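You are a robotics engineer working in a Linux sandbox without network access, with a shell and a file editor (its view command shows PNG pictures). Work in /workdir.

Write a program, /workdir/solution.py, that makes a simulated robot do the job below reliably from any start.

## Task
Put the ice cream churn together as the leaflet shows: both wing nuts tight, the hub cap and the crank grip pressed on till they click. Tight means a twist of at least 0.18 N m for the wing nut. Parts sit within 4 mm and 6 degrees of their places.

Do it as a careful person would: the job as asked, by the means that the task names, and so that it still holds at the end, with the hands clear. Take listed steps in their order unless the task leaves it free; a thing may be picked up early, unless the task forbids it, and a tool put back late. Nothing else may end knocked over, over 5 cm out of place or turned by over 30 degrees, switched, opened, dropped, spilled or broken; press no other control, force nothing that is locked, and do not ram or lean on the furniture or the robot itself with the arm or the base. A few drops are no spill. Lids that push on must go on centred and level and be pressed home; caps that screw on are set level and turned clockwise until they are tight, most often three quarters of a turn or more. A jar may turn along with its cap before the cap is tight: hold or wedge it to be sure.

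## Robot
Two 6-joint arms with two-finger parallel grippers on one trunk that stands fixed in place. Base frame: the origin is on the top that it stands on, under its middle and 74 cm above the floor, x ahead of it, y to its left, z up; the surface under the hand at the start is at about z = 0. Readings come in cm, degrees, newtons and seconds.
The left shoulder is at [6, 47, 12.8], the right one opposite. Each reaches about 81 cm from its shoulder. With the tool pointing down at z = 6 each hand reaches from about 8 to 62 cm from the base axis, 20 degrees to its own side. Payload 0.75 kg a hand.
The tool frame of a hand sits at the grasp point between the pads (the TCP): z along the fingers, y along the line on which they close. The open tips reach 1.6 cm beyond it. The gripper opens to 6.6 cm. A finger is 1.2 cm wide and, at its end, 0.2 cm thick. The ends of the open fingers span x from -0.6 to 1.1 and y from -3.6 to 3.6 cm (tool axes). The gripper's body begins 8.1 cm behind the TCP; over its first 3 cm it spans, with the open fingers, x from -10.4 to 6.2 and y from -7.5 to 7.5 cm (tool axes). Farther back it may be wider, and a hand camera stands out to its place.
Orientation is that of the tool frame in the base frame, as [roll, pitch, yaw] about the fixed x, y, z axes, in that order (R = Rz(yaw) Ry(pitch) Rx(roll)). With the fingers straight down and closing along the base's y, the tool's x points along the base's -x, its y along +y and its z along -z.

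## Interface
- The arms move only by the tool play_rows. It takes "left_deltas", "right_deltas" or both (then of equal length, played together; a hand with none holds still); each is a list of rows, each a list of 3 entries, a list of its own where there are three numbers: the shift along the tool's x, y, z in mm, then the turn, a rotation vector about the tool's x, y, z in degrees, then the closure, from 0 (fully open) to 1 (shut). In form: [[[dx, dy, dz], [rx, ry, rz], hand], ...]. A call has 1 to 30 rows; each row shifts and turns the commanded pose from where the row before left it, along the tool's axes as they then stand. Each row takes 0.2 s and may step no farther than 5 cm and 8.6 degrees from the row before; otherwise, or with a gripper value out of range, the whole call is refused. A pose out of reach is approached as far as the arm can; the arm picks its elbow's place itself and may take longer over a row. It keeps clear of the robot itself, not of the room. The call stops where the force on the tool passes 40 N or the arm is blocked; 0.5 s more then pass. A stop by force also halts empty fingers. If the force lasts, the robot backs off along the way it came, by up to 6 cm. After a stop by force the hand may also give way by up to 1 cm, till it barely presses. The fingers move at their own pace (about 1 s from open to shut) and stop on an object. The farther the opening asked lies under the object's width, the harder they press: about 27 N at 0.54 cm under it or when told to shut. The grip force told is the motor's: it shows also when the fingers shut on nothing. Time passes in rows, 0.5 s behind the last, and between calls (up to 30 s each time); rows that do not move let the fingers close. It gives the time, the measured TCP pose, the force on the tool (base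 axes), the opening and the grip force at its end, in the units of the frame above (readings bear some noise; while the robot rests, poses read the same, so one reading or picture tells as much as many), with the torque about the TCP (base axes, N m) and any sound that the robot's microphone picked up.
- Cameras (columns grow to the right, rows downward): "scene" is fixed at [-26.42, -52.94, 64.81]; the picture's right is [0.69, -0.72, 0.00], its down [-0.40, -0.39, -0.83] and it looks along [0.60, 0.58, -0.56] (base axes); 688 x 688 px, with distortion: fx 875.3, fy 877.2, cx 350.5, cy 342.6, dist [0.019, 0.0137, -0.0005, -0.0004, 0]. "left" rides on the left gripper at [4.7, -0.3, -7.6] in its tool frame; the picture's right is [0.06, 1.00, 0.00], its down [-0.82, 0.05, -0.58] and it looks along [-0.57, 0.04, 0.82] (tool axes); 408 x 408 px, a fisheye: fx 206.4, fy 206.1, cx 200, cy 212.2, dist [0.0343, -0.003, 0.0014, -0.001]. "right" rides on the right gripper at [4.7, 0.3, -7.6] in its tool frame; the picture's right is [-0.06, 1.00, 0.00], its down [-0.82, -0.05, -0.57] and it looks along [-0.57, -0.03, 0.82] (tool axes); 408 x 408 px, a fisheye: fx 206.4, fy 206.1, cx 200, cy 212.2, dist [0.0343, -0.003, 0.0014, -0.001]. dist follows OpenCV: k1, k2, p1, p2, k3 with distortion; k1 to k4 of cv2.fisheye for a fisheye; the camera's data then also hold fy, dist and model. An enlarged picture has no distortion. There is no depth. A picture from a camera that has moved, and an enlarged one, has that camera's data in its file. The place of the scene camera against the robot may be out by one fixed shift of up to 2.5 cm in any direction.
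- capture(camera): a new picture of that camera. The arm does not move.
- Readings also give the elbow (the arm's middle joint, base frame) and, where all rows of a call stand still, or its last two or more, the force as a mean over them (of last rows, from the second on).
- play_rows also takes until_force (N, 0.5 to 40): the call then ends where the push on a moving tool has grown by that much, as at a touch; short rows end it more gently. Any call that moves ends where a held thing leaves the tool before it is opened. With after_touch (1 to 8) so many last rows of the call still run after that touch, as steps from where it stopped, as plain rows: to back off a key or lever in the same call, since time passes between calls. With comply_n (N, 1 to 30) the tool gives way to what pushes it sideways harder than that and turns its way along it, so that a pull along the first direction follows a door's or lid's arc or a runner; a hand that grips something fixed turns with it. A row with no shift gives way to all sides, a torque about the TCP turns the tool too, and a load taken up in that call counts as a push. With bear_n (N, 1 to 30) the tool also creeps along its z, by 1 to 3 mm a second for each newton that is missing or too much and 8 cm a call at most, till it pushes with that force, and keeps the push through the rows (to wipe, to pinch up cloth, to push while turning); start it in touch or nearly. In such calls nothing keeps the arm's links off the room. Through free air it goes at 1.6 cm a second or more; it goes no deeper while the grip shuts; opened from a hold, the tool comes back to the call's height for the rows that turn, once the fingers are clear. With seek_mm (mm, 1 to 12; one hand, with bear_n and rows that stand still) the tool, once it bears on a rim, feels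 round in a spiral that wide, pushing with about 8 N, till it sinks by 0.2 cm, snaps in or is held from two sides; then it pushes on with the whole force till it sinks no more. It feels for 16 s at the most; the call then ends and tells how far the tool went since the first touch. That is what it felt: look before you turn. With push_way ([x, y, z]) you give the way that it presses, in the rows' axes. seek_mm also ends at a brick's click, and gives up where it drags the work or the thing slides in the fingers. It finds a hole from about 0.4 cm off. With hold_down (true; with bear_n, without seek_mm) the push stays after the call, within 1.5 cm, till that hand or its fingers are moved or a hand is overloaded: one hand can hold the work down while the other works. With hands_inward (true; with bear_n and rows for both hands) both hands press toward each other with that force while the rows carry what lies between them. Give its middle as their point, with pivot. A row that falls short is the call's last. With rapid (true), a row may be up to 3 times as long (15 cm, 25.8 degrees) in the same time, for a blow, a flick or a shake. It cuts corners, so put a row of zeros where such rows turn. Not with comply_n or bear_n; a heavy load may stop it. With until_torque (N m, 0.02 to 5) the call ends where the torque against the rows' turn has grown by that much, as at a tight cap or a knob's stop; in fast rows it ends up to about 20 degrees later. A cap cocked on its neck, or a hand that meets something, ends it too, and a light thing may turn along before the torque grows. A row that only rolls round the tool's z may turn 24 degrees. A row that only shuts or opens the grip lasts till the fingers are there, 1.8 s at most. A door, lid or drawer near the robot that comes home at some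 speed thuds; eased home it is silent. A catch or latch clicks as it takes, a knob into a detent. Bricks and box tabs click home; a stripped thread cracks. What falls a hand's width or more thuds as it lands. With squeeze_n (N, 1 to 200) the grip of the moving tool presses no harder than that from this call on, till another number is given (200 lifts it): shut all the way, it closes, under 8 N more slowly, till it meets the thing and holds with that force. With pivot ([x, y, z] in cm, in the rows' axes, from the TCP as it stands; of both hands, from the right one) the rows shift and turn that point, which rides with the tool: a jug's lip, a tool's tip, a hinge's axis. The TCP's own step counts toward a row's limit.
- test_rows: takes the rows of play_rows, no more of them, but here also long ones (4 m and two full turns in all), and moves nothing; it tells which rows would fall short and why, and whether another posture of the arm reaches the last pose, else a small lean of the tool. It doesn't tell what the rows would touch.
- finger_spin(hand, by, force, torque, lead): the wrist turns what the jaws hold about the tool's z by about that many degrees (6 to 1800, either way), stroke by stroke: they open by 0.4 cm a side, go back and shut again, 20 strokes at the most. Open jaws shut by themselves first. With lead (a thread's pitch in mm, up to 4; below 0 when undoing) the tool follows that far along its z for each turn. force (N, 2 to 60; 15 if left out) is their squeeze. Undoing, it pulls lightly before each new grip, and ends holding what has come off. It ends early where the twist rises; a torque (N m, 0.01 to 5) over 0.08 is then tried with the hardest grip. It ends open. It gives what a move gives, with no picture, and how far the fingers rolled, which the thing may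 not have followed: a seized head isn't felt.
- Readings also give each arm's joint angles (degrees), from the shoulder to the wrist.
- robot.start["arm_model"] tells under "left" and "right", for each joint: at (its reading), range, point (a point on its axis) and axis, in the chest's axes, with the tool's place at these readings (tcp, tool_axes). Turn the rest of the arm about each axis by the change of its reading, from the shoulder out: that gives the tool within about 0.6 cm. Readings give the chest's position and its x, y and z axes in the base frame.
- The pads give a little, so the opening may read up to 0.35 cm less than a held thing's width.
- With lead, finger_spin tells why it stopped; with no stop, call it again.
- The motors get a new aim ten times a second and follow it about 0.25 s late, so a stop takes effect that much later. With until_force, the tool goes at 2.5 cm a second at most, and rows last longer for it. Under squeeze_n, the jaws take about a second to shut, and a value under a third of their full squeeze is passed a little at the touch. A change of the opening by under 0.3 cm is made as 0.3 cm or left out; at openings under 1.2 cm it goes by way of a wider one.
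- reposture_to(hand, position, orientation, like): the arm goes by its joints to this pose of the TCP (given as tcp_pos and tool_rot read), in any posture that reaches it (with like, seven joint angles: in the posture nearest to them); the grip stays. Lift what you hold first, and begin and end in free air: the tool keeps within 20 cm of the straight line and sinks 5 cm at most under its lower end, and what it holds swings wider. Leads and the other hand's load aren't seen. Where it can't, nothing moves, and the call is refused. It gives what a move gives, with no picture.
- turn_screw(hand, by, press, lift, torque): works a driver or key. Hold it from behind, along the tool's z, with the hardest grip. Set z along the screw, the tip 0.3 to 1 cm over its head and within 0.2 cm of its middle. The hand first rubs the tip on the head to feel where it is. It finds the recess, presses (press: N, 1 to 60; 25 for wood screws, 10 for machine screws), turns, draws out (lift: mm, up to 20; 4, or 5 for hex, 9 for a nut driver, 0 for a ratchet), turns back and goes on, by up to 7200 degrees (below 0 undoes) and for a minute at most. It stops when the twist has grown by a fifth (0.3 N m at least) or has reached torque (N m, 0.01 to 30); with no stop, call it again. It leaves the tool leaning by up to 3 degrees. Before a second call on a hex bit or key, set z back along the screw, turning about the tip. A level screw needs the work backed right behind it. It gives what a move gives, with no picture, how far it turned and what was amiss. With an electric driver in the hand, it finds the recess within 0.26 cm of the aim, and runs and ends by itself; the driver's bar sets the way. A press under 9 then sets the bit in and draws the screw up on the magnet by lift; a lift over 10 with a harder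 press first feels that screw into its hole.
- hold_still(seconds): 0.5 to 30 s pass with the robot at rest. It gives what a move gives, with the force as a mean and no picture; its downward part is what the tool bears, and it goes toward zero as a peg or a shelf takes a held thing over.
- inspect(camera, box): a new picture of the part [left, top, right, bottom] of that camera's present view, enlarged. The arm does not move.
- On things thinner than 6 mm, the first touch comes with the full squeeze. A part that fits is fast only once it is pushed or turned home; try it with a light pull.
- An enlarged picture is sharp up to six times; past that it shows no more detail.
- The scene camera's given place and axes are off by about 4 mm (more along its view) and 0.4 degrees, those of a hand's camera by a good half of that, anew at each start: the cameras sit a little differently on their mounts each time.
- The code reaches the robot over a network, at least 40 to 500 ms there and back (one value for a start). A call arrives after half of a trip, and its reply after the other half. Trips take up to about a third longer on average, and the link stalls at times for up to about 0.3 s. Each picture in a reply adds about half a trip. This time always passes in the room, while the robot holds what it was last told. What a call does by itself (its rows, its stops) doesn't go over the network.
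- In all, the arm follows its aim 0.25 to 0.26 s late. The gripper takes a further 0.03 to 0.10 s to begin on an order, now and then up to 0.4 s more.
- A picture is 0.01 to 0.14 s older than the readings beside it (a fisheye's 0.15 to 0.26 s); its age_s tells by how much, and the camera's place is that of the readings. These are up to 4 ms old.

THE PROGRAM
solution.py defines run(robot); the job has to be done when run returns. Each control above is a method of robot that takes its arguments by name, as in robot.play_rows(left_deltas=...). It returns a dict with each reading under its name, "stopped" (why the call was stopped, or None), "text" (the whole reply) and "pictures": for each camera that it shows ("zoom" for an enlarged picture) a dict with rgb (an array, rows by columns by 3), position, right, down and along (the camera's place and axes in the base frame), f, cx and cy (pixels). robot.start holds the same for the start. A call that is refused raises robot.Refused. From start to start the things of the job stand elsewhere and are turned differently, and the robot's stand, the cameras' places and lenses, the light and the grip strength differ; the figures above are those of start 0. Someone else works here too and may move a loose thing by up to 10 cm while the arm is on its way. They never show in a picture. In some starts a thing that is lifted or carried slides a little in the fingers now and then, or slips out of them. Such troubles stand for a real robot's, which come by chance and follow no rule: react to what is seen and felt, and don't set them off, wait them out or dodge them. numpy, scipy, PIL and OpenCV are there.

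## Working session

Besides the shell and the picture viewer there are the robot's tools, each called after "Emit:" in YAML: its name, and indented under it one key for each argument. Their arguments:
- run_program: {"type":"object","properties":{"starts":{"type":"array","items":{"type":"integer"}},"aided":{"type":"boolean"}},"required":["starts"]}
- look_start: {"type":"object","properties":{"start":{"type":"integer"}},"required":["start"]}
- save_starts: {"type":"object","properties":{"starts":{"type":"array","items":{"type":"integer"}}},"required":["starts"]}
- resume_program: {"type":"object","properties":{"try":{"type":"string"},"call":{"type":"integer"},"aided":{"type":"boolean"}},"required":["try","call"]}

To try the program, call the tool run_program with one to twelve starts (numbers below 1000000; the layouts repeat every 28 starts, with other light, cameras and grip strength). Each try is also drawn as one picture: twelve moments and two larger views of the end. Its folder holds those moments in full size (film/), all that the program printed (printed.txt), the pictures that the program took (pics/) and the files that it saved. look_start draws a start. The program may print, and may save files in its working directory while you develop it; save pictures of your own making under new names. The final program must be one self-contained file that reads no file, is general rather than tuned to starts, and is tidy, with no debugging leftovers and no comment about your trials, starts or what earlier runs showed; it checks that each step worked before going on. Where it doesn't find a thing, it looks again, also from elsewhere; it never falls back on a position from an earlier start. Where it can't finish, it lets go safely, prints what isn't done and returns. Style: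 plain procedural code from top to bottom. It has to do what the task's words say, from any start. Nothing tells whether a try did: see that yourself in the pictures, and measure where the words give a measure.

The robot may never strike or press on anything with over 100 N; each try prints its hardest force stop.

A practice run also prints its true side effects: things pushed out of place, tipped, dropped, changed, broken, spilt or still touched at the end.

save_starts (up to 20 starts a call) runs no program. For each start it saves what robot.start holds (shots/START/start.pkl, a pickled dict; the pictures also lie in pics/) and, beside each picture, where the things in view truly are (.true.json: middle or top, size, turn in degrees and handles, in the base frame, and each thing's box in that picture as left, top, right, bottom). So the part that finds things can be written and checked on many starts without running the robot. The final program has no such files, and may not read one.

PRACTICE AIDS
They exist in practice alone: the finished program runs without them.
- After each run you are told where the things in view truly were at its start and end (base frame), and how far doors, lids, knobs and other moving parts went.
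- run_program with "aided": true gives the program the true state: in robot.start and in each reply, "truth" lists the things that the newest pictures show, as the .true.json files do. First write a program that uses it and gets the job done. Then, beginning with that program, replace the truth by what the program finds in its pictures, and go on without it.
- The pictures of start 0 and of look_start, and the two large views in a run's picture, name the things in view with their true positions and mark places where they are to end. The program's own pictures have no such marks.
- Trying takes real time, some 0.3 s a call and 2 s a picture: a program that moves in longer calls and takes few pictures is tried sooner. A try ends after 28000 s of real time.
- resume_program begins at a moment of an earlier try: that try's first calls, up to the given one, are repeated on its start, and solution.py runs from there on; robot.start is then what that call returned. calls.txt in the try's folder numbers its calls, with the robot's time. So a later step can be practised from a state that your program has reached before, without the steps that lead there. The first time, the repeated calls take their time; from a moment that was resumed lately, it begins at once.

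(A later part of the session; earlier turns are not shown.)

```bash
cd /workdir; cat parts/f_motion.py parts/i_job.py
```

```text
# ---------------------------------------------------------------- moving the arms

# A joint comes to rest below its command by its sag, and short of it by its friction.
SAG = np.array([0, 1.3, 0.55, 0.2, 0.3, 0])
FRICTION, FRICTION_UNDER_LOAD = np.array([0.12, 0.22, 0.36, 0.1, 0.16, 0.12]), np.array([0, 0.65, 0, 0, 0, 0])
STIFFNESS = rad(np.array([43, 265, 227, 10.4, 37.1, 10.4])) * 100


class Setback(Exception):
    """A step went wrong and has to be tried again."""


def note(reply):
    for hand in HANDS:
        arms[hand]['joints'] = inverse(hand, read_pose(reply, hand))
        arms[hand]['opening'] = reply[hand + '_gripper_width']
    return reply


def command_for(hand, q, step, force=(0, 0, 0)):
    """The pose to ask for so that the joints, having come by this step, rest at q and push with this force."""
    load = weight_share(hand, q)
    twists = deg(joint_twists(hand, q))
    torque = (twists[:3].T + np.cross(twists[3:].T, forward(hand, q)[:3, 3])) @ np.asarray(force)
    way = np.clip(step / (0.06, 0.06, 0.08, 0.15, 0.15, 0.2), -1, 1)
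    up, down = arms[hand]['lag']
    friction = FRICTION + FRICTION_UNDER_LOAD * np.abs(load) + (up - down) / 2
    return forward(hand, q - SAG * load + (up + down) / 2 + friction * way + torque / STIFFNESS)


def play(robot, hand, rows, **options):
    """Plays rows. A stop that was not asked for is a setback."""
    reply = note(robot.play_rows(**{hand + '_deltas': rows}, **options))
    arms[hand]['clicked'] |= any(sound in reply['text'] for sound in ('click', 'snap'))
    if reply['stopped']:
        arms[hand]['command'] = read_pose(reply, hand)
        if 'until_torque' not in options:
            raise Setback(reply['stopped'])
    return reply


def send(robot, hand, commands):
    """Plays rows through the commanded poses. Gives the last reply."""
    arm, rows = arms[hand], []
    for T in commands:
        D = inv(arm['command']) @ T
        count = int(max(norm(D[:3, 3]) / 4.5, norm(turn_of(D)) / 8)) + 1
        for step in between(arm['command'], T, np.arange(1, count + 1) / count):
            D, arm['command'] = inv(arm['command']) @ step, step
            rows.append([(D[:3, 3] * 10).tolist(), turn_of(D).tolist(), arm['closure']])
    for first in range(0, len(rows), 30):
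        reply = play(robot, hand, rows[first:first + 30])
    return reply


def follow(robot, hand, way, force=(0, 0, 0)):
    """Takes the joints through a list of readings, and lets them come to rest."""
    steps = np.diff([arms[hand]['joints'], *way], axis=0)
    commands = [command_for(hand, q, step, force) for q, step in zip(way, steps)]
    return send(robot, hand, commands + commands[-1:] * 2)


def go_straight(robot, hand, T, stride=1.5, force=(0, 0, 0)):
    """Moves the tool in a straight line to a pose in the room, by about a stride in each row."""
    start = place_of(hand)
    count = int(max(norm((T - start)[:3, 3]), norm(turn_of(inv(start) @ T)) / 3) / stride) + 1
    way = [joints_for(hand, step)[0] for step in between(start, T, np.arange(1, count + 1) / count)]
    if min(joint_room(q) for q in way) < -4:
        raise Setback('the %s arm does not reach there' % hand)
    return follow(robot, hand, way, force)


def miss(hand, T, points=((PAD_X, 0, 1),)):
    """By how much the worst of some points that ride on the tool misses where it would be with the tool at T."""
    return max(apply(place_of(hand), points) - apply(T, points), key=lambda gap: norm(gap[:2]))


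def learn_lag(hand, goal, step):
    """Learns from where a move through free air ended how far each joint lags its command."""
    arm = arms[hand]
    if np.abs(goal - arm['joints']).max() > 1.2:
        arm['command'] = command_for(hand, arm['joints'], step)
    else:
        shares = np.where([step > 0, step < 0], 0.6, 0.15) * (np.abs(step) > 0.04)
        arm['lag'] = np.clip(arm['lag'] + shares * (goal - arm['joints']), -0.8, 0.8)


def step_to(robot, hand, T, stride=1.5):
    goal = joints_for(hand, T)[0]
    step = goal - arms[hand]['joints']
    go_straight(robot, hand, T, stride)
    learn_lag(hand, goal, step)


def settle(robot, hand, T, within=0.1, points=((PAD_X, 0, 1),), tries=6):
    """Brings the tool to T in free air, correcting for the joints' friction until it is there."""
    for _ in range(tries):
        if norm(miss(hand, T, points) * (1, 1, 0.6)) < within and norm(turn_of(inv(place_of(hand)) @ T)) < 1:
            return
        step_to(robot, hand, T)


def travel(robot, hand, goal, margin=3.0):
    """Takes the arm round the obstacles to these joint readings."""
    corners = route(hand, goal, margin) or route(hand, goal, margin / 2)
    if corners is None:
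        raise Setback('no clear way for the %s arm' % hand)
    way = []
    for a, b in zip(corners, corners[1:]):
        fine = forward(hand, np.linspace(a, b, 9))
        turning = sum(norm(turn_of(inv(A) @ B)) for A, B in zip(fine, fine[1:]))
        count = int(max(norm(np.diff(fine[:, :3, 3], axis=0)).sum() / 3.3, turning / 6.5)) + 1
        way += list(np.linspace(a, b, count + 1)[1:])
    arms[hand]['lag'] = arms[hand]['lag'] / 2
    follow(robot, hand, way)
    learn_lag(hand, goal, way[-1] - way[-2])


def roll_by(robot, hand, angle, pace, pivot_x, **options):
    """Rolls the tool about a line along its z axis."""
    count = int(abs(angle) / pace) + 1
    arms[hand]['command'] = arms[hand]['command'] @ shift(pivot_x, 0, 0) @ rz(angle) @ shift(-pivot_x, 0, 0)
    rows = [[[0, 0, 0], [0, 0, float(angle / count * (k < count))], arms[hand]['closure']] for k in range(min(count + 2, 30))]
    return play(robot, hand, rows, pivot=[pivot_x, 0, 0], **options)


def set_opening(robot, hand, opening):
    arms[hand]['closure'] = float(np.clip(1 - opening / FULL_OPENING, 0, 1))
    return send(robot, hand, [arms[hand]['command']])


def park(robot, hand):
    """Swings the arm out to its side, clear of the work and of the scene camera's view."""
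    goal = np.array([83 if hand == 'left' else -83, -15, 100, 0, 88, 0])
    if np.abs(arms[hand]['joints'] - goal).max() > 10:
        travel(robot, hand, goal, margin=4.0)


def begin_motion(robot):
    for hand in HANDS:
        arms[hand].update(lag=np.zeros((2, 6)), closure=0.0, clicked=False)
        arms[hand]['command'] = command_for(hand, arms[hand]['joints'], np.zeros(6))


# ---------------------------------------------------------------- looking

def shoot(robot, camera, middle=None, radius=None):
    """A picture from a hand or from the scene camera: the whole view, or the part round a point of the room."""
    frame = 'scene' if camera == 'scene' else camera + ' camera'
    lens = frames['scene']['lens'] if camera == 'scene' else arms[camera]['lens']
    if middle is None:
        picture = robot.capture(camera=camera)['pictures'][camera]
    else:
        X, size = apply(inv(place_of(frame)), middle), len(lens['rgb'])
        if not in_view(lens, X):
            return None
        half = np.clip(lens['f'] * radius / norm(X), size / 12, size / 2)
        u = np.clip(pixels(lens, X), half, size - half)
        picture = robot.inspect(camera=camera, box=[int(round(v)) for v in (*(u - half), *(u + half))])['pictures']['zoom']
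    if camera == 'scene':
        return dict(picture, camera=frame)
    return dict(picture, camera=frame, joints=inverse(camera, given_pose(picture) @ inv(arms[camera]['given_mount'])))


def grip_point(name):
    """The point between the pads, with the tool's axes, in the frame of a held part."""
    return inv(frames[name]['pose']) @ shift(PAD_X, 0, 1)


def study(picture, names):
    """Measures the named things in a picture, those whose place is best known first. Where one does not match,
    it may have slid in the fingers, or the hand may be farther off than expected."""
    if picture is None:
        return {}
    camera, scores = picture['camera'], {}
    for hand in HANDS:
        take_joints(hand, picture['joints'] if camera == hand + ' camera' and 'joints' in picture else arms[hand]['joints'])
    names = [name for name in names if name in frames]
    for name in sorted(names, key=lambda name: doubt(name, camera) / shape_of(name)['radius']):
        scores[name] = measure(picture, name)
        if scores[name] is None or scores[name] >= MATCH or camera == 'scene':
            continue
        if frames[name]['parent'] in HANDS:
            scores[name] = measure(picture, name, MATCH + 0.05, (name, (0.4, 0.1, 0.4), (3, 10, 6), grip_point(name)))
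        elif name == 'tub':
            scores[name] = measure(picture, name, MATCH + 0.08, (frames[camera]['parent'], 0.6, 1.5, shift(0, 0, -8)))
    return scores


def look(robot, hand, names, middle, radius, scene=True):
    """Measures things with a hand's camera and the scene camera. Gives the best match of each."""
    if held_by(hand):
        loosen(held_by(hand), (0.08, 0.015, 0.08), (0.5, 1.5, 1), grip_point(held_by(hand)))
    pictures = [shoot(robot, hand), shoot(robot, hand, middle, radius), shoot(robot, 'scene', middle, radius + 2) if scene else None]
    scores = [study(picture, names) for picture in pictures]
    return {name: max(score.get(name) or 0 for score in scores) for name in names}


# ---------------------------------------------------------------- the job

ATTEMPTS = 6


def draw_back(robot, hand):
    """Takes a hand that is down among things straight up, along its fingers first if it is empty."""
    if not held_by(hand) and place_of(hand)[2, 3] < 24:
        set_opening(robot, hand, min(max(arms[hand]['opening'] + 1.0, 3.0), FULL_OPENING))
        go_straight(robot, hand, place_of(hand) @ shift(0, 0, -2.5), 1.0)
    load = held_by(hand)
    T = place_of(hand)
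    lowest = height_of(carried(place_of(load), skin(load))) if load else T[2, 3] - 2
    over_tub = 'tub' in frames and norm((T - place_of('tub'))[:2, 3]) < 13
    rise = np.arange(1, (22 if over_tub else 6) - lowest)
    rise = rise[np.cumprod(reach_room(hand, shift(0, 0, rise) @ T) > -2).astype(bool)] if len(rise) else rise
    if len(rise):
        go_straight(robot, hand, shift(0, 0, rise[-1]) @ T, 1.0)


def empty_hands(robot):
    """After a setback: lifts the hands clear and sets down what they still hold."""
    for hand in HANDS:
        name = held_by(hand)
        if name:
            send(robot, hand, [arms[hand]['command']])
            if arms[hand]['opening'] < 0.4 * HOLDS[kind(name)][0]:
                del frames[name]
        draw_back(robot, hand)
        if held_by(hand):
            loosen(name, (0.3, 0.05, 0.3), (2, 8, 4), grip_point(name))
            look(robot, hand, [name], middle_of(name), 3.5)
            rests = RESTS[kind(name)] + [on_table(name, rx(DROP_LEAN) @ RESTS[kind(name)][0])] * (kind(name) in SQUAT)
            set_down(robot, hand, name, np.vstack([T @ equal_frames(name) for T in table_poses(name, rests)]))


def find_again(robot, name, near):
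    """Forgets where a loose part was and looks for it on the table. If it isn't there, it may be perched on the tub."""
    was = inv(place_of('tub')) @ place_of(name) if name in frames else np.eye(4)
    frames.pop(name, None)
    if not find(robot, [name], near):
        if was[2, 3] < 1.5 or norm(was[:2, 3]) > 10:
            raise Setback('the %s is nowhere to be seen' % name)
        watch_tub(robot)
        assume(name, None, place_of('tub') @ was, 0.3, 4)


def bring(robot, name, jitter):
    """Brings a part to its seat, by way of the table if need be."""
    _, base, _, height, _, _ = SEATS[kind(name)]
    for _ in range(5):
        hand, same, grasp, stops = plan_move(name, place_of('tub') @ seats_for(name, base), height + 2, jitter)
        say('plan', name, hand, 'tilt %.0f' % deg(np.arctan2(-grasp[2, 0], -grasp[2, 2])), None if stops is None else stops[0][:3, 3])
        take(robot, name, hand, same, grasp)
        if stops is None:
            return put_on(robot, hand, name)
        set_down(robot, hand, name, stops)
    raise Setback('the %s does not get any nearer to its place' % name)


def do_step(robot, name):
    """Fits one part and makes it fast. After a setback it clears up, looks again and tries anew."""
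    near = middle_of(name) if name in frames else np.array([25, 0, 0])
    for attempt in range(ATTEMPTS):
        try:
            if attempt:
                empty_hands(robot)
            if name not in frames or (attempt and name not in fitted()):
                find_again(robot, name, near)
            if name not in fitted():
                bring(robot, name, attempt / 2)
                checkpoint(name + ' on')
            if kind(name) == 'nut':
                screw_down(robot, name)
            if name in ('cap', 'grip'):
                press_home(robot, name)
            checkpoint(name + ' done'); against_truth([name], 'tub')
            return True
        except (Setback, robot.Refused) as trouble:
            print('Setback with the %s: %s.' % (name, trouble))
            near = middle_of(name) if name in frames else near
    return False


def run(robot):
    begin_belief(robot.start)
    begin_motion(robot)
    survey(robot)
    left = list(PARTS)
    while left and 'tub' in frames and do_step(robot, left[0]):
        left.pop(0)
    empty_hands(robot)
    for hand in HANDS:
        park(robot, hand)
    print('Not done: %s.' % ', '.join(left) if left else 'The churn is together.')
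```

```bash
cd /workdir; cat parts/h_skills.py
```

```text
# ---------------------------------------------------------------- taking and setting down

def middle_of(name):
    return apply(place_of(name), MESHES[kind(name)]['middle'])


def landmarks(name=None):
    """Things besides the named one that help to place the cameras."""
    return [other for other in ('tub', 'block', 'bridge', 'crank')
            if other in frames and other != name and frames[other]['parent'] not in HANDS]


def take(robot, name, hand, same, grasp):
    """Grips a part, lifts it and measures how it sits in the fingers."""
    def tool(back):
        T = levelled(name) @ grasp
        lowest = height_of(carried(T, finger_points(width)))
        deeper = (lowest - 0.08) / -T[2, 2] if lowest < 0.08 or (kind(name) == 'nut' and lean(place_of(name)) > 45) else 0
        return T @ shift(0, 0, deeper - back)

    relabel(name, same)
    width, height = HOLDS[kind(name)][:2]
    park(robot, other_hand(hand))
    set_opening(robot, hand, opening_for(name, 2.2))
    travel(robot, hand, joints_for(hand, tool(BACK_OFF + 1))[0])
    for back in (BACK_OFF, 2.5):
        settle(robot, hand, tool(back), 0.4)
        seen = look(robot, hand, [name, *landmarks(name)], apply(place_of(name), (0, 0, height)), 3.5, back > 3)
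        if seen[name] < 0.5:
            raise Setback('the %s is not where it was' % name)
        set_opening(robot, hand, opening_for(name, 1.3))
    settle(robot, hand, tool(0.6), 0.12)
    settle(robot, hand, tool(0), 0.12, tries=2)
    set_opening(robot, hand, 0)
    if not width - 0.6 < arms[hand]['opening'] < width + 0.3:
        raise Setback('the fingers missed the %s' % name)
    attach(name, hand)
    anchor = apply(frames[name]['pose'], (0, 0, height))
    assume(name, hand, shift(0, -anchor[1], 0) @ frames[name]['pose'], (0.2, 0.04, 0.2), (2, 4, 3), inv(frames[name]['pose']) @ shift(anchor))
    if kind(name) == 'nut':
        loosen(name, 0, (0, 0, 10))
    _, _, seat, entry, _, _ = SEATS[kind(name)]
    lowest = height_of(carried(place_of(name), skin(name)))
    go_straight(robot, hand, shift(0, 0, LIFT if lowest < 1.5 else max(seat + entry + 2 - lowest, 1)) @ place_of(hand), 1.0)
    look(robot, hand, [name], apply(place_of(name), (0, 0, height)), 3.5)


def choose_pose(hand, name, poses, rise):
    """Which of these poses suits the part best as it is now held?"""
    tools = poses @ inv(frames[name]['pose'])
    costs = pose_costs(hand, tools, rise, opening_for(name, 1.0), obstacles([name]))
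    costs = costs + np.abs(joints_for(hand, tools)[0] - arms[hand]['joints'])[:, 5] / 400
    if not np.isfinite(costs.min()):
        raise Setback('the %s cannot be set down as it is held' % name)
    return costs.argmin()


def let_go(robot, hand, name, parent):
    go_straight(robot, hand, place_of(hand))
    attach(name, parent)
    loosen(name, 0.15, 2)
    set_opening(robot, hand, opening_for(name, 1.2))
    go_straight(robot, hand, place_of(hand) @ shift(0, 0, -BACK_OFF), 1.0)


def sink(robot, hand, tool, height):
    """Lowers the hand along tool(height) in short steps until something stops it. Gives the height reached."""
    while height > -0.5:
        height = max(height - 0.6, -0.05) if height > 0.1 else height - 0.25
        r = go_straight(robot, hand, tool(height), 0.3)
        lag = miss(hand, tool(height))[2]
        say('   sink %.2f' % height, miss(hand, tool(height)), r[hand + '_mean force'])
        if lag > (0.3 if height > 0 else 0.15):
            break
    return height + lag


def set_down(robot, hand, name, poses):
    """Sets a held part on the table in one of these poses."""
    def tool(height):
        return shift(0, 0, height) @ goal @ inv(frames[name]['pose'])

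    goal = poses[choose_pose(hand, name, poses, LIFT)]
    travel(robot, hand, joints_for(hand, tool(LIFT))[0])
    settle(robot, hand, tool(1.5), 0.3)
    look(robot, hand, [name, *landmarks(name)], middle_of(name), 3.5)
    settle(robot, hand, tool(0.6), 0.2)
    sink(robot, hand, tool, 0.6)
    let_go(robot, hand, name, None)
    assume_resting(name, settled(name, place_of(name)), 0.4, 10)
    look(robot, hand, [name, *landmarks(name)], middle_of(name), 3.5)


# ---------------------------------------------------------------- putting parts on the tub

# For each kind: what it is first centred on and what at last, the height of its seat in the tub's frame,
# the height above that at which it enters, how true it must be there, and how high it may stay when let go.
SEATS = {'can': ('tub', 'tub', 1.8, 8.0, 0.3, 0.3), 'dasher': ('can', 'can', 2.18, 11.2, 0.12, 0.3),
         'lid': ('dasher', 'can', 12.74, 7.4, 0.12, 0.3), 'bridge': ('tub', 'tub', 15.62, 4.5, 0.2, 0.3),
         'bush': ('dasher', 'bridge', 15.8, 4.35, 0.12, 0.6), 'nut': ('tub', 'tub', 17.35, 0.2, 0.06, 0.33),
         'crank': ('dasher', 'dasher', 17.8, 2.35, 0.08, 0.45), 'cap': ('dasher', 'dasher', 19.3, 0.85, 0.08, 0.45),
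         'grip': ('crank', 'crank', 18.5, 2.05, 0.08, 1.5)}


def fitted():
    return [name for name in PARTS if name in frames and frames[name]['parent'] == 'tub']


def seats_for(name, centre):
    """The poses in the tub's frame that a part may take, centred on another part."""
    sort, height = kind(name), SEATS[kind(name)][2]
    if sort == 'nut':
        taken = [frames[other]['pose'][0, 3] for other in fitted() if kind(other) == 'nut' and other != name]
        return np.vstack([shift(x, 0, height) @ equal_frames('bush') for x in (STUD_X, -STUD_X) if all(x * t < 0 for t in taken)])
    T = inv(place_of('tub')) @ place_of(centre)
    if sort == 'grip':
        return T @ shift(CRANK_THROW, 0, 0.7) @ equal_frames(name)
    x, y, _ = apply(T, (0, 0, {'can': 11.5, 'dasher': 17.5}.get(centre, 0)))
    return shift(x, y, height) @ (rz(np.array([0, 180])) if sort == 'crank' else equal_frames(name))


def off_seat(name):
    """A part's pose as seen from the nearest of its seats."""
    offs = inv(seats_for(name, SEATS[kind(name)][1])) @ inv(place_of('tub')) @ place_of(name)
    return min(offs, key=lambda T: norm(T[:3, 3]) + norm(turn_of(T)) / 100)


def watch_tub(robot):
    """Measures the tub with the scene camera, allowing for a push. If it has been moved far, finds it anew."""
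    loosen('tub', (0.25, 0.25, 0), (0, 0, 2))
    picture = shoot(robot, 'scene', middle_of('tub'), 13)
    if (study(picture, ['tub']).get('tub') or 1) >= MATCH:
        return
    if (measure(picture, 'tub', MATCH + 0.05, ('tub', (1.5, 1.5, 0), (0, 0, 10))) or 0) < MATCH + 0.05:
        picture = shoot(robot, 'scene', middle_of('tub'), 24)
        score, T = best_guess(picture, 'tub', [middle_of('tub')], 11)
        say('  tub anew', score)
        if score > MATCH + 0.05:
            T = max(T @ equal_frames('tub'), key=lambda U: U[:3, 0] @ place_of('tub')[:3, 0])
            assume_resting('tub', settled('tub', T), 1.5, 5)
            measure(picture, 'tub')


def look_at_churn(robot, hand, name, height=0.0):
    """Measures a part together with the tub and the parts that show on it. Gives how well the part matched."""
    watch_tub(robot)
    for other in fitted():
        loose = other in ('dasher', 'crank', 'bridge')
        loosen(other, (0.03, 0.03, 0.02), (0.1, 0.1, 2) if loose else 0.1)
    shown = [other for other in fitted() if other not in ('can', 'lid') or 'bridge' not in fitted()]
    return look(robot, hand, sorted({name, *landmarks(), *shown}), apply(place_of(name), (0, 0, height)), 3.5)[name]


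def confirm(robot, hand, name, highest):
    """Makes sure that a part is on its seat, or at most so high above it."""
    height = MESHES[kind(name)]['points'][:, 2].max() - 0.8
    seen = look_at_churn(robot, hand, name, height)
    if seen < MATCH:
        loosen(name, (0.25, 0.25, 0.7), 6)
        find_turn(shoot(robot, hand, middle_of(name), 3.5), name)
        seen = look_at_churn(robot, hand, name, height)
    off = off_seat(name)
    say('  confirm', name, '%.2f' % seen, off[:3, 3], 'lean %.1f' % lean(off), 'turn %.1f' % heading(off[:3, 0]))
    if seen < MATCH or norm(off[:2, 3]) > 0.4 or off[2, 3] > highest or lean(off) > 12:
        attach(name, None)
        raise Setback('the %s is not on its seat' % name)


def line_up(robot, hand, tool, height, within, points):
    """Comes down to just above a height in small steps, anew until the points on the tool arrive true."""
    for last in (False, False, True):
        for above in (0.9, 0.6, 0.35):
            step_to(robot, hand, tool(height + above), 0.5)
        say('   lined', miss(hand, tool(height + 0.35), points))
        if last or norm(miss(hand, tool(height + 0.35), points)[:2]) < within:
            return
        step_to(robot, hand, tool(height + 1.3), 0.5)


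def feel_round(robot, hand, tool, height, radius, swing):
    """Rubs a part that has caught on an edge round in a spiral, out and back, with a light push."""
    t = np.linspace(0, 1, 28)
    r = radius * np.minimum((t / 0.75) ** 0.7, (1 - t) / 0.25)
    way = [tool(height - 0.05, shift(x, y, 0) @ rz(a)) for x, y, a in zip(r * np.cos(22 * t), r * np.sin(22 * t), swing * np.sin(9.4 * t))]
    follow(robot, hand, [joints_for(hand, T)[0] for T in way], (0, 0, -4))
    say('   felt round', height, '->', height + miss(hand, tool(height))[2])
    return height + miss(hand, tool(height))[2]


def push_down(robot, hand, forces):
    """Pushes straight down, harder and harder, until it clicks. Gives whether it did."""
    T, arms[hand]['clicked'] = place_of(hand), False
    for force in forces:
        r = go_straight(robot, hand, shift(0, 0, min(miss(hand, T)[2], 0) - 0.05) @ T, force=(0, 0, -force))
        say('   press', force, miss(hand, T), r[hand + '_mean force'])
        if arms[hand]['clicked']:
            break
    return arms[hand]['clicked']


def put_on(robot, hand, name):
    """Carries a held part to the tub, lowers it to its seat and lets go."""
    def tool(height, nudge=np.eye(4)):
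        entry, seat = seats_for(name, guide)[k], seats_for(name, base)[k]
        T = between(seat, entry, [np.clip((height - 1.1) / 0.6, 0, 1)])[0] @ shift(0, 0, height) @ nudge
        return place_of('tub') @ T @ inv(frames[name]['pose'])

    guide, base, _, height, within, highest = SEATS[kind(name)]
    watch_tub(robot)
    k = choose_pose(hand, name, place_of('tub') @ seats_for(name, base), height + 2)
    if name == 'bridge':
        # From right above, the bridge hides the tub from the hand's camera.
        beside = tool(height + 2) @ shift(0, np.array([8, -8]), 0)
        travel(robot, hand, joints_for(hand, beside[reach_room(hand, beside).argmax()])[0])
        look_at_churn(robot, hand, name)
    travel(robot, hand, joints_for(hand, tool(height + 2))[0])
    for _ in range(5):
        for _ in range(2):
            settle(robot, hand, tool(height + 1.2), 0.2, tries=3)
            look_at_churn(robot, hand, name)
            if norm(miss(hand, tool(height + 1.2))) < 0.3:
                break
        holes = [(STUD_X, 0, 0), (-STUD_X, 0, 0)] if name == 'bridge' else [(0, 0, 0)]
        line_up(robot, hand, tool, height, within, apply(frames[name]['pose'], holes))
        height, within = sink(robot, hand, tool, height + 0.35), 0.08
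        if kind(name) == 'nut':
            look_at_churn(robot, hand, name)
            say('  nut held', off_seat(name)[:3, 3]); against_truth([name], 'tub')
            if norm(off_seat(name)[:2, 3]) < 0.17 and off_seat(name)[2, 3] < highest:
                break
            height = SEATS['nut'][3]
            step_to(robot, hand, shift(0, 0, 1.2) @ place_of(hand), 0.5)
            continue
        while height > highest:
            caught, height = height, feel_round(robot, hand, tool, height, 0.22, {'crank': 8, 'bridge': 1}.get(name, 0))
            if height > caught - 0.2:
                break
            height = sink(robot, hand, tool, height)
        say('  stopped at', height); against_truth([name], 'tub')
        if height < highest:
            break
    else:
        raise Setback('the %s does not go in' % name)
    if name == 'bush':
        push_down(robot, hand, (8, 13, 18, 22))
    let_go(robot, hand, name, 'tub')
    if name == 'crank':
        loosen(name, 0, (0, 4, 0))
    confirm(robot, hand, name, highest + 0.2)


# ---------------------------------------------------------------- working with the fingertips

TIP_X = 0.4


def tip_at(point, stance, roll, back=0.0):
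    """The tool's pose with its fingertips at a point; a stance is the bearing and the tilt of the tool."""
    return shift(point) @ pointing(*stance) @ rz(roll) @ shift(-TIP_X, 0, -1.6 - back)


def choose_stance(name, point, sweeps, opening):
    """The hand, the stance and the first roll of the sweep that leave the most room."""
    options = [(hand, (heading(point - SHOULDER[hand]) + off, tilt), rolls) for hand in HANDS
               for tilt in (0, 6, 12, 18, 24) for off in range(-90, 91, 45) for rolls in sweeps]
    boxes, costs = obstacles([name]), []
    for hand, stance, rolls in options:
        ways = np.stack([tip_at(point, stance, rolls, back) for back in (0, 3)], 1)
        costs.append(awkwardness(hand, ways, opening, boxes).max() + (stance[1] / 12) ** 2 + norm(point - SHOULDER[hand]) / 40)
    if not np.isfinite(min(costs)):
        raise Setback('no hand gets at the %s' % name)
    hand, stance, rolls = options[np.argmin(costs)]
    return hand, stance, rolls[0]


def press_home(robot, name):
    """Presses a part from above with the shut fingers until it clicks."""
    def tool(height):
        return tip_at(apply(place_of(name), (0, 0, top)) + (0, 0, height), stance, roll)

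    top = MESHES[name]['points'][:, 2].max()
    hand, stance, roll = choose_stance(name, apply(place_of(name), (0, 0, top)), np.array([[-90], [90]]), 0)
    say('stance', hand, stance, roll)
    park(robot, other_hand(hand))
    travel(robot, hand, joints_for(hand, tool(3))[0])
    settle(robot, hand, tool(1.5), 0.2, tries=3)
    look_at_churn(robot, hand, name, top)
    set_opening(robot, hand, 0.2)
    settle(robot, hand, tool(0.6), 0.1)
    say('touch at', sink(robot, hand, tool, 0.6))
    clicked = push_down(robot, hand, (7, 11, 15, 19, 23, 26, 29, 32))
    go_straight(robot, hand, shift(0, 0, 2.5) @ place_of(hand), 0.4)
    set_opening(robot, hand, 4.8)
    loosen(name, (0.1, 0.1, 0.5), 3)
    loosen('crank', 0.1, (1, 3, 5))
    look_at_churn(robot, hand, name, top)
    say('pressed', clicked, off_seat(name)[:3, 3], frames[name]['pose'][:3, 3]); against_truth([name, 'crank', 'bush', 'dasher'], 'tub')
    if not clicked:
        raise Setback('the %s has not clicked' % name)


# The half-open fingers straddle a nut's hub and drive its wings like a fork.
FORK_OPENING, FORK_PLAY, STROKE, NUT_SEAT, PITCH, TIGHT = 2.0, 42, 220, 16.8, 0.1, 0.32


def screw_down(robot, name):
    """Turns a nut that sits on its stud until it is tight."""
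    def fork(roll, back=0.0):
        return tip_at(apply(place_of(name), (0, 0, 0.9)), stance, roll, back)

    def roll_of(frame):
        return heading((inv(fork(0)) @ place_of(frame))[:3, 0])

    def across():
        return first - 15 + (roll_of(name) - first + 15) % 180

    sweeps = np.array([[-140], [-110], [-80]]) + np.linspace(0, STROKE + 10, 9)
    hand, stance, first = choose_stance(name, apply(place_of(name), (0, 0, 0.9)), sweeps, 4.6)
    say('stance', hand, stance, first)
    park(robot, other_hand(hand))
    set_opening(robot, hand, 4.8)
    travel(robot, hand, joints_for(hand, fork(across(), 3))[0])
    settle(robot, hand, fork(across(), 1), 0.2, tries=3)
    confirm(robot, hand, name, 0.5)
    for stroke in range(24):
        begin, torque = across(), 0.0
        settle(robot, hand, fork(begin), 0.15, tries=2)
        set_opening(robot, hand, FORK_OPENING)
        if frames[name]['pose'][2, 3] > NUT_SEAT + 0.1:
            roll_by(robot, hand, first + STROKE - begin, 22 if stroke else 8, TIP_X, until_torque=0.15)
        while torque < TIGHT and roll_of(hand) < first + STROKE + (15 if torque > 0.1 else -5):
            step = max(np.clip((TIGHT - torque) / 0.016, 3, 18), begin + FORK_PLAY - 10 - roll_of(hand))
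            reply = go_straight(robot, hand, fork(roll_of(hand) + step), 2.5)
            torque = -np.dot(reply[hand + '_torque'], place_of(hand)[:3, 2])
            if torque > 0.08: say('    more', roll_of(hand), torque)
        turned = max(roll_of(hand) - begin - FORK_PLAY, 0)
        relabel(name, shift(0, 0, -turned * PITCH / 360) @ rz(-turned))
        loosen(name, (0.01, 0.01, 0.02), (0.2, 0.2, 8))
        set_opening(robot, hand, 4.8)
        step_to(robot, hand, fork(roll_of(hand) - 5, 4 if torque >= TIGHT else 1))
        if torque < TIGHT:
            roll_by(robot, hand, across() - roll_of(hand), 22, TIP_X)
        watch_tub(robot)
        picture = shoot(robot, hand, middle_of(name), 3.5)
        study(picture, ['bridge'])
        was = place_of(name)
        find_turn(picture, name)
        if (study(picture, [name]).get(name) or 0) < MATCH:
            confirm(robot, hand, name, 0.5)
        say('  nut z %.2f' % frames[name]['pose'][2, 3], 'coasted %.0f' % wrap(heading((inv(was) @ place_of(name))[:3, 0]), 180)); against_truth([name], 'tub')
        if torque >= TIGHT and frames[name]['pose'][2, 3] < NUT_SEAT + 0.25:
            return
    raise Setback('the %s does not get tight' % name)
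```

```bash
cd /workdir; cat parts/d_belief.py parts/g_search.py
```

```text
# ---------------------------------------------------------------- what is believed about the room

# Each frame has a pose in its parent frame and six rows of the filter's square root for that pose's error.
PARTS = ('can', 'dasher', 'lid', 'bridge', 'bush', 'first nut', 'second nut', 'crank', 'cap', 'grip')
THINGS = ('tub', 'block', 'leaflet') + PARTS
FRAMES = ('scene',) + tuple(hand + end for hand in HANDS for end in (' stand', '', ' camera', ' fingers')) + THINGS
ROWS = {name: slice(6 * i, 6 * i + 6) for i, name in enumerate(FRAMES)}
JOINT_ROWS = {hand: slice(6 * len(FRAMES) + 12 * i, 6 * len(FRAMES) + 12 * i + 12) for i, hand in enumerate(HANDS)}
root = np.zeros((6 * len(FRAMES) + 24,) * 2)
frames, arms = {}, {}
MATCH = 0.52


def weight_share(hand, q):
    """How much of its greatest load each joint bears from the arm's own weight."""
    F, twists = links(hand, q), joint_twists(hand, q)
    load = np.zeros(6)
    for point, mass, joints in ((F[2][:3, 3], 0.5, 2), (F[3][:3, 3], 0.6, 3), (apply(F[5], (0, 0, -11)), 0.4, 6)):
        load[:joints] -= mass * deg(twists[:3].T + np.cross(twists[3:].T, point))[:joints, 2]
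    return load / (1, 70, 33, 3.6, 3.6, 1)


def joint_error_map(hand, q):
    """A joint's true angle differs from its reading by an offset and by its give under the arm's weight."""
    return np.hstack([np.eye(6), np.diag(weight_share(hand, q))])


def locate(name):
    """A frame's pose in the room, and its error as a twist for each of the filter's independent variables."""
    if name is None:
        return np.eye(4), np.zeros((6, len(root)))
    T, J = locate(frames[name]['parent'])
    if name in HANDS:
        errors = joint_error_map(name, arms[name]['joints'])
        q = arms[name]['joints'] + errors @ arms[name]['errors']
        J = J + adjoint(T) @ joint_twists(name, q) @ errors @ root[JOINT_ROWS[name]]
        T = T @ forward(name, q)
    T = T @ frames[name]['pose']
    return T, J + adjoint(T) @ root[ROWS[name]]


def place_of(name):
    return locate(name)[0]


def doubt(name, other):
    """The greatest standard error of where one frame lies from another."""
    (T, J), (_, other_J) = locate(name), locate(other)
    return np.linalg.norm((adjoint(inv(T)) @ (J - other_J))[:3], 2)


def loosen(name, length, angle, about_pose=np.eye(4)):
    """Allows for a shift and a turn of these sizes that may have happened unseen."""
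    extra = np.zeros((len(root), 6))
    extra[ROWS[name]] = spread(about_pose, length, angle)
    root[:] = np.linalg.qr(np.hstack([root, extra]).T, 'r').T


def assume(name, parent, T, length, angle, about_pose=np.eye(4)):
    frames[name] = dict(parent=parent, pose=T)
    root[ROWS[name]] = 0
    loosen(name, length, angle, about_pose)


def assume_resting(name, T, length, angle):
    """The thing rests on the table at about this pose; on its side it may have rolled."""
    middle = MESHES[kind(name)]['middle']
    assume(name, None, T, (length, length, 0.03), (0.3, 0.3, angle), inv(T) @ shift(apply(T, middle)))
    if on_its_side(T):
        loosen(name, 0, (1.5, 1.5, 12 if kind(name) == 'nut' else 0))


def attach(name, parent):
    """From now on the frame goes along with another one."""
    (T, J), (parent_T, parent_J) = locate(name), locate(parent)
    frames[name] = dict(parent=parent, pose=inv(parent_T) @ T)
    root[ROWS[name]] = adjoint(inv(T)) @ (J - parent_J)


def relabel(name, symmetry):
    """Describes a symmetrical part by another of its equal frames."""
    frames[name]['pose'] = frames[name]['pose'] @ symmetry
    root[ROWS[name]] = adjoint(inv(symmetry)) @ root[ROWS[name]]


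def correct(step):
    for name, frame in frames.items():
        frame['pose'] = frame['pose'] @ twist(step[ROWS[name]])
    for hand in HANDS:
        arms[hand]['errors'] = arms[hand]['errors'] + step[JOINT_ROWS[hand]]


def take_joints(hand, q):
    """Notes new joint readings. The arm's small unmodelled error changes as it travels."""
    arm = arms[hand]
    arm['joints'] = q
    travel = norm(q - arm['joints_when_seen'])
    if travel > 0.3:
        kept = np.exp(-travel / 50)
        frames[hand]['pose'] = between(np.eye(4), frames[hand]['pose'], [kept])[0]
        root[ROWS[hand]] *= kept
        loosen(hand, 0.06 * np.sqrt(1 - kept ** 2), 0.14 * np.sqrt(1 - kept ** 2), shift(0, 0, -8))
        arm['joints_when_seen'] = q


def begin_belief(start):
    frames.clear()
    root[:] = 0
    for hand in HANDS:
        T = read_pose(start, hand)
        q = inverse(hand, T)
        arms[hand] = dict(joints=q, joints_when_seen=q, errors=np.zeros(12), opening=start[hand + '_gripper_width'],
                          given_mount=inv(T) @ given_pose(start['pictures'][hand]), lens=start['pictures'][hand])
        root[JOINT_ROWS[hand], JOINT_ROWS[hand]] = np.diag([2.5] * 6 + [0.8] * 6)
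    assume('scene', None, given_pose(start['pictures']['scene']), 1.2, 0.4)
    frames['scene']['lens'] = start['pictures']['scene']
    for hand in HANDS:
        assume(hand + ' stand', None, np.eye(4), 0.6, 0.3, shift(SHOULDER[hand]))
        assume(hand, hand + ' stand', np.eye(4), 0.06, 0.14, shift(0, 0, -8))
        assume(hand + ' camera', hand, CAMERA_MOUNT[hand], (0.17, 0.17, 0.3), 0.3)
        assume(hand + ' fingers', hand, np.eye(4), 0.02, 0.1)


def shape_of(name):
    return fingertip_mesh(arms[name.split()[0]]['opening']) if kind(name) == 'fingers' else MESHES[kind(name)]


def blockers_in(camera, name):
    """The meshes and balls, in the camera's frame, that may hide the named thing."""
    view = inv(place_of(camera))
    meshes = [(shape_of(other), view @ place_of(other)) for other in THINGS if other in frames and other != name]
    balls = [np.zeros((0, 4))]
    for hand in HANDS:
        T = view @ place_of(hand)
        if name != hand + ' fingers':
            meshes.append((finger_mesh(arms[hand]['opening'], 0.07), T))
        if camera != hand + ' camera':
            balls += [carried(T, HAND_BALLS), carried(view, arm_balls(hand, arms[hand]['joints']))]
    return meshes, np.vstack(balls + [carried(view, MAST_BALLS)])


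def snapshot():
    return root.copy(), {name: dict(frame) for name, frame in frames.items()}, [arms[hand]['errors'] for hand in HANDS]


def go_back(saved):
    root[:] = saved[0]
    frames.clear()
    frames.update({name: dict(frame) for name, frame in saved[1].items()})
    for hand, errors in zip(HANDS, saved[2]):
        arms[hand]['errors'] = errors


def measure(picture, name, enough=MATCH, slack=None):
    """Fits a thing to a picture and, if it matches, learns from that. Gives the share of its edges that were met, or
    None where too little of it shows. With slack (the arguments of loosen) it allows for more than was expected."""
    shape, camera, saved = shape_of(name), picture['camera'], snapshot()
    if slack:
        loosen(*slack)
    for last in (False, False, True):
        (T, J), (C, camera_J) = locate(name), locate(camera)
        T, B = inv(C) @ T, adjoint(inv(C)) @ (J - camera_J)
        blockers = blockers_in(camera, name)
        P, D = outline(picture, shape, T, *blockers, most=120)
        score = None
        if len(P) < 16 or (doubt(name, camera) > 1 and in_view(picture, apply(T, shape['points'])).mean() < 0.75):
            break
        middle, size = apply(T, P.mean(0)), np.ptp(P, axis=0).max()
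        blur = 0.008 + 0.25 * norm(middle) / picture['f']
        tipping = 0.1 + deg(blur / size)
        unsure = np.column_stack([spread(T @ shift(P.mean(0)), blur, (tipping, tipping, 4 if kind(name) in ROUND else tipping)),
                                  np.r_[middle * blur / size, 0, 0, 0]])
        A = np.linalg.cholesky(B @ B.T + unsure @ unsure.T)
        y, information, score = fine_fit(picture, shape, T, A, blockers, *rough_fit(picture, T, A, P, D))
        if score is None or norm(y) > 5:
            score = score and min(score, 0.3)
            break
        gain = np.linalg.solve(A, B).T
        step = root @ gain @ y
        done = last or max(norm(step[rows][:3]) + 15 * norm(step[rows][3:]) for rows in ROWS.values()) < 1.5
        if score < enough * (1 if done else 0.8):
            break
        correct(step)
        if done:
            root[:] = root @ np.linalg.cholesky(np.eye(len(root)) - gain @ (np.eye(6) - inv(information)) @ gain.T)
            return score
    go_back(saved)
    return score


def find_turn(picture, name):
    """Turns the belief of a part about its axis to where its outline matches an enlarged picture best."""
    def match(R):
        P, D = outline(picture, shape_of(name), T @ R, *blockers, most=80)
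        return slide(picture, *edge_pixels(picture, T @ R, P, D), 5, shrink).max() if len(P) > 12 else 0

    if picture is not None and kind(name) not in ROUND:
        T, blockers = inv(place_of(picture['camera'])) @ place_of(name), blockers_in(picture['camera'], name)
        shrink = int(np.clip(picture['f'] / norm(T[:3, 3]) * shape_of(name)['radius'] / 25, 1, 8))
        relabel(name, max(rz(np.arange(0, SYMMETRY[kind(name)], 7.5)), key=match))


# ---------------------------------------------------------------- finding things

CELL = 0.4
TABLE = np.stack(np.broadcast_arrays(np.arange(0, 80, CELL)[:, None], np.arange(-72, 72, CELL), 0.5), -1)
BALL = unit(np.vstack([level(circle(1, n=8), z) for z in (-0.9, 0, 0.9)])) * 1.05
LARGE = ('tub', 'block', 'bridge', 'can', 'dasher')
# Bounds on the brightness, redness and yellowness of the small parts, against the table's.
COLOURS = {'lid': ((-0.2, -0.26, -0.38), (1, -0.03, -0.03)), 'bush': ((-2, -0.25, 0.2), (1, 0.4, 2)),
           'nut': ((-1, -0.4, -0.7), (2, -0.04, -0.12)), 'crank': ((-2, 0.05, -0.45), (0.3, 2, 0.5)),
           'cap': ((-3, -0.3, -0.6), (-0.4, 0.03, -0.05)), 'grip': ((-0.6, -0.04, -0.06), (0.3, 0.22, 0.35))}
# Places of the tool from which the hands' cameras between them see all of the table.
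STATIONS = (('left', 25, 14), ('right', 26, -22), ('left', 42, 22), ('right', 42, -16), ('left', 30, 50), ('right', 40, -40),
            ('left', 46, 46), ('right', 18, -8), ('left', 18, 26), ('right', 50, -28), ('left', 40, 2), ('right', 32, 2))


def cells_behind(eye, points):
    """The rows and columns of the table's cells that lie behind points, as seen from the eye."""
    shadow = eye + (points - eye) * eye[2] / np.maximum(eye[2] - points[..., 2:], 1)
    return ((shadow - TABLE[0, 0])[..., :2] / CELL).round().astype(np.int32)


def table_in_sight(picture):
    """Which cells of the table lie open to the camera?"""
    camera = picture['camera']
    covers = [apply(T, np.vstack([level(slab(hx + 0.7, hy + 0.7, r + 0.7, x), z) for z in (z0, z1 + 0.4)]))
              for T, (x, hx, hy, r, z0, z1) in obstacles()]
    for hand in HANDS:
        T = place_of(hand)
        covers += [apply(T, np.vstack(finger_rings(arms[hand]['opening'], side, fat=0.25))) for side in (1, -1)]
        if camera != hand + ' camera':
            balls = np.vstack([carried(T, HAND_BALLS), arm_balls(hand, arms[hand]['joints'])])
            covers += [ball[:3] + BALL * (ball[3] + 0.5) for ball in balls]
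    hidden = np.zeros(TABLE.shape[:2], np.uint8)
    for points in covers:
        cv2.fillConvexPoly(hidden, cv2.convexHull(cells_behind(place_of(camera)[:3, 3], points)[:, ::-1].copy()), 1)
    return (hidden == 0) & in_view(picture, apply(inv(place_of(camera)), TABLE))


def on_cells(picture, layer):
    """A layer of the picture, laid out on the table's cells."""
    u = pixels(picture, apply(inv(place_of(picture['camera'])), TABLE)).astype(np.float32)
    return cv2.remap(layer, u, None, cv2.INTER_LINEAR)


def paper_map(picture):
    """The camera's place and, for each cell, whether it looks like paper (1) or like the table (-1)."""
    cells, yellow = table_in_sight(picture), on_cells(picture, np.log(smooth(picture)) @ TONES[:, 2])
    wood = np.median(yellow[cells & (TABLE[..., 0] < 45) & (np.abs(TABLE[..., 1]) < 45)])
    return place_of(picture['camera'])[:3, 3], np.pad(np.clip((wood - yellow - 0.15) / 0.1, -1, 1) * cells, 1)


def place_leaflet(maps):
    """Finds the foot of the leaflet, which faces the robot, in the paper maps of several pictures."""
    across, up = [a.ravel() for a in np.meshgrid(np.arange(-24.5, 25), np.arange(-3.5, 4))]
    points = np.stack([across, np.where(up > 0, up * np.cos(rad(LEAFLET_SLOPE)), up), np.maximum(up, 0) * np.sin(rad(LEAFLET_SLOPE))], 1)
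    inside = (np.abs(across) < 21) & (up > 0)
    places = np.stack(np.meshgrid(np.arange(38, 66, 0.7), np.arange(-35, 45, 1.0), 0), -1).reshape(-1, 3)
    best = -np.inf, None
    for yaw in np.arange(-102, -77, 2):
        votes = 0
        for eye, paper in maps:
            cells = np.clip(cells_behind(eye, places[:, None] + apply(rz(yaw), points)) + 1, 0, np.array(paper.shape) - 1)
            seen = paper[cells[..., 0], cells[..., 1]]
            votes = votes + np.where(inside, seen, -2 * np.maximum(seen, 0)).sum(1)
        best = max(best, (votes.max(), shift(places[votes.argmax()]) @ rz(yaw)), key=lambda pair: pair[0])
    assume('leaflet', None, best[1], 0, 0)


def spots(picture, apart):
    """Places on the open table, within reach, where edges of several directions meet; the plainest first."""
    cells = table_in_sight(picture) & (np.minimum(*[norm(TABLE - SHOULDER[hand]) for hand in HANDS]) < 70)
    maps = np.array([cv2.GaussianBlur(on_cells(picture, layer) * cells, (0, 0), 0.9 / CELL) for layer in edge_maps(picture, 1)])
    strength = np.sqrt(maps * np.roll(maps, 6, 0)).mean(0) * cells
    found = []
    while strength.max() > 0.16:
        found.append(TABLE.reshape(-1, 3)[strength.argmax()])
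        strength[norm(TABLE - found[-1]) < apart] = 0
    return found


def guesses(picture, name, centre, reach):
    """Tries a thing's outline, however it may rest, at all places within reach of a point. Gives matches and poses."""
    shape, view = MESHES[kind(name)], inv(place_of(picture['camera']))
    scale = picture['f'] / norm(apply(view, centre))
    shrink = int(np.clip(scale * shape['radius'] / 13, 1, 8))
    maps, step = edge_maps(picture, shrink), 1.7 * shrink / scale
    offsets = np.stack(np.meshgrid(*[np.arange(-reach, reach + step, step)] * 2, [0]), -1).reshape(-1, 3)
    found = []
    for rest in RESTS[kind(name)]:
        period = 360 if on_its_side(rest) else SYMMETRY[kind(name)]
        for yaw in np.arange(0, period, min(deg(2 * step / shape['radius']), 15)):
            T = shift(centre * (1, 1, 0)) @ rz(yaw) @ rest
            P, D = outline(picture, shape, view @ T, most=60)
            if len(P) < 6:
                continue
            bins = np.round(heading(edge_pixels(picture, view @ T, P, D)[1]) / 15).astype(int) % 12
            u = (pixels(picture, (apply(view @ T, P) + (offsets @ view[:3, :3].T)[:, None]).astype(np.float32)) + 0.5) / shrink
            inside = ((u > 0) & (u < maps.shape[1])).all(-1)
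            u = u.astype(int) * inside[..., None]
            match = np.where(inside, maps[bins, u[..., 1], u[..., 0]], 0.3).mean(1)
            found.append((match.max(), shift(offsets[match.argmax()]) @ T))
    return found


def colour_fits(picture, name, T):
    """Has the picture the part's colour at this pose?"""
    if kind(name) not in COLOURS:
        return True
    shape, T = MESHES[kind(name)], inv(place_of(picture['camera'])) @ T
    corners = pixels(picture, apply(T, shape['points'])).clip(-2000, 2000).round().astype(np.int32)
    mask = np.zeros(picture['rgb'].shape[:2], np.uint8)
    for face in shape['faces']:
        cv2.fillConvexPoly(mask, corners[face], 1)
    apart, tones = cv2.distanceTransform(1 - mask, cv2.DIST_L2, 3), np.log(smooth(picture)) @ TONES
    colour = np.median(tones[apart == 0], 0) - np.median(tones[(apart > 0) & (apart < 0.6 * np.sqrt(mask.sum()) + 2)], 0)
    return (colour > COLOURS[kind(name)][0]).all() and (colour < COLOURS[kind(name)][1]).all()


def refined(picture, name, T):
    """Fits a guess closely. Gives the share of its edges met, less something for what is hidden, and its pose."""
    shape, view = MESHES[kind(name)], inv(place_of(picture['camera']))
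    A = spread(view @ shift(apply(T, shape['middle'])), (0.3, 0.3, 0.7), (2, 2, 5))
    if on_its_side(T):
        A = np.linalg.cholesky(A @ A.T + np.outer(*[spread(view @ T, 0, 12)[:, 5]] * 2))
    blockers = blockers_in(picture['camera'], name)
    y, _, score = fine_fit(picture, shape, view @ T, A, blockers, np.zeros(6), 3)
    T = twist(A @ y) @ view @ T
    shown = len(outline(picture, shape, T, *blockers, most=400)[0]) / max(len(outline(picture, shape, T, most=400)[0]), 1)
    if not score or not in_view(picture, apply(T, shape['middle'])):
        return 0, inv(view) @ T
    return score * min(0.55 + 0.6 * shown, 1) - 0.04 * (lean(inv(view) @ T) > 110), inv(view) @ T


def best_guess(picture, name, centres, reach):
    """The best of a few unlike guesses, closely fitted."""
    tried = []
    for match, T in sorted((guess for centre in centres for guess in guesses(picture, name, centre, reach)), key=lambda guess: -guess[0]):
        if match > 0.45 and len(tried) < 5 and all(norm((T - U)[:3, 3]) > 2 or norm(turn_of(inv(T) @ U)) > 25 for U in tried):
            tried.append(T)
    fits = sorted((refined(picture, name, T) for T in tried), key=lambda fit: -fit[0])
    return next((fit for fit in fits if fit[0] > MATCH and colour_fits(picture, name, fit[1])), (0, None))


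def recognise(picture, names, centre):
    """Which of the named things lies near this point in an enlarged picture? It is then measured and believed."""
    if picture is None:
        return None
    names = {kind(name): name for name in reversed(names)}.values()
    score, T, name = max((best_guess(picture, name, [centre], 2.5) + (name,) for name in names), key=lambda fit: fit[0])
    say('  recognise', picture['camera'], centre, name, '%.2f' % score); debug_picture(picture, name, T)
    if score < (MATCH + 0.03 if name == 'grip' else MATCH + 0.09):
        return None
    saved = snapshot()
    assume_resting(name, settled(name, T), 3, 10)
    if (measure(picture, name) or 0) < MATCH:
        return go_back(saved)
    return name


def missing(names=('tub', 'block') + PARTS):
    return [name for name in names if name not in frames]


def find_large(robot, camera, picture, name):
    score, T = best_guess(picture, name, spots(picture, 10), 8)
    if score:
        middle = apply(T, MESHES[name]['middle'])
        recognise(shoot(robot, camera, middle, 1.25 * MESHES[name]['radius']), [name], middle)


def search(robot, camera, near):
    """Looks for the missing things in a camera's view: the large by their outlines, the small spot by spot."""
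    picture = shoot(robot, camera)
    study(picture, landmarks())
    for name in missing(LARGE):
        find_large(robot, camera, picture, name)
    for spot in sorted(spots(picture, 3.5), key=lambda spot: norm((spot - near)[:2]))[:18]:
        small = [name for name in missing() if name not in LARGE]
        if small and table_in_sight(picture)[tuple(cells_behind(spot, spot))]:
            recognise(shoot(robot, camera, spot, 5.5), small, spot)


def go_to_station(robot, hand, x, y):
    T = shift(x, y, 27) @ pointing(heading((x, y, 0) - SHOULDER[hand]) / 2, 0)
    park(robot, other_hand(hand))
    set_opening(robot, hand, FULL_OPENING)
    travel(robot, hand, joints_for(hand, T)[0])


def find(robot, names, near):
    """Looks for things with the scene camera and then, station by station, with the hands. Gives whether it found them."""
    search(robot, 'scene', near)
    for hand, x, y in sorted(STATIONS, key=lambda station: norm(station[1:] - near[:2])):
        if missing(names):
            go_to_station(robot, hand, x, y)
            search(robot, hand, near)
    if missing(names):
        park(robot, hand)
        search(robot, 'scene', near)
    return not missing(names)


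def survey(robot):
    """Places the cameras, the tub and the leaflet, and then the parts."""
    first = {hand: dict(robot.start['pictures'][hand], camera=hand + ' camera') for hand in HANDS}
    find_large(robot, 'scene', dict(robot.start['pictures']['scene'], camera='scene'), 'tub')
    for hand in HANDS:
        study(first[hand], [hand + ' fingers', 'tub'])
    maps = [paper_map(first[hand]) for hand in HANDS if 'tub' in frames and doubt('tub', hand + ' camera') < 0.5]
    maps.append(paper_map(dict(robot.start['pictures']['scene'], camera='scene')))
    for hand in HANDS:
        park(robot, hand)
    place_leaflet(maps + [paper_map(shoot(robot, 'scene'))] * 2)
    find(robot, ('tub',) + PARTS, np.array([25, 0, 0]))
```

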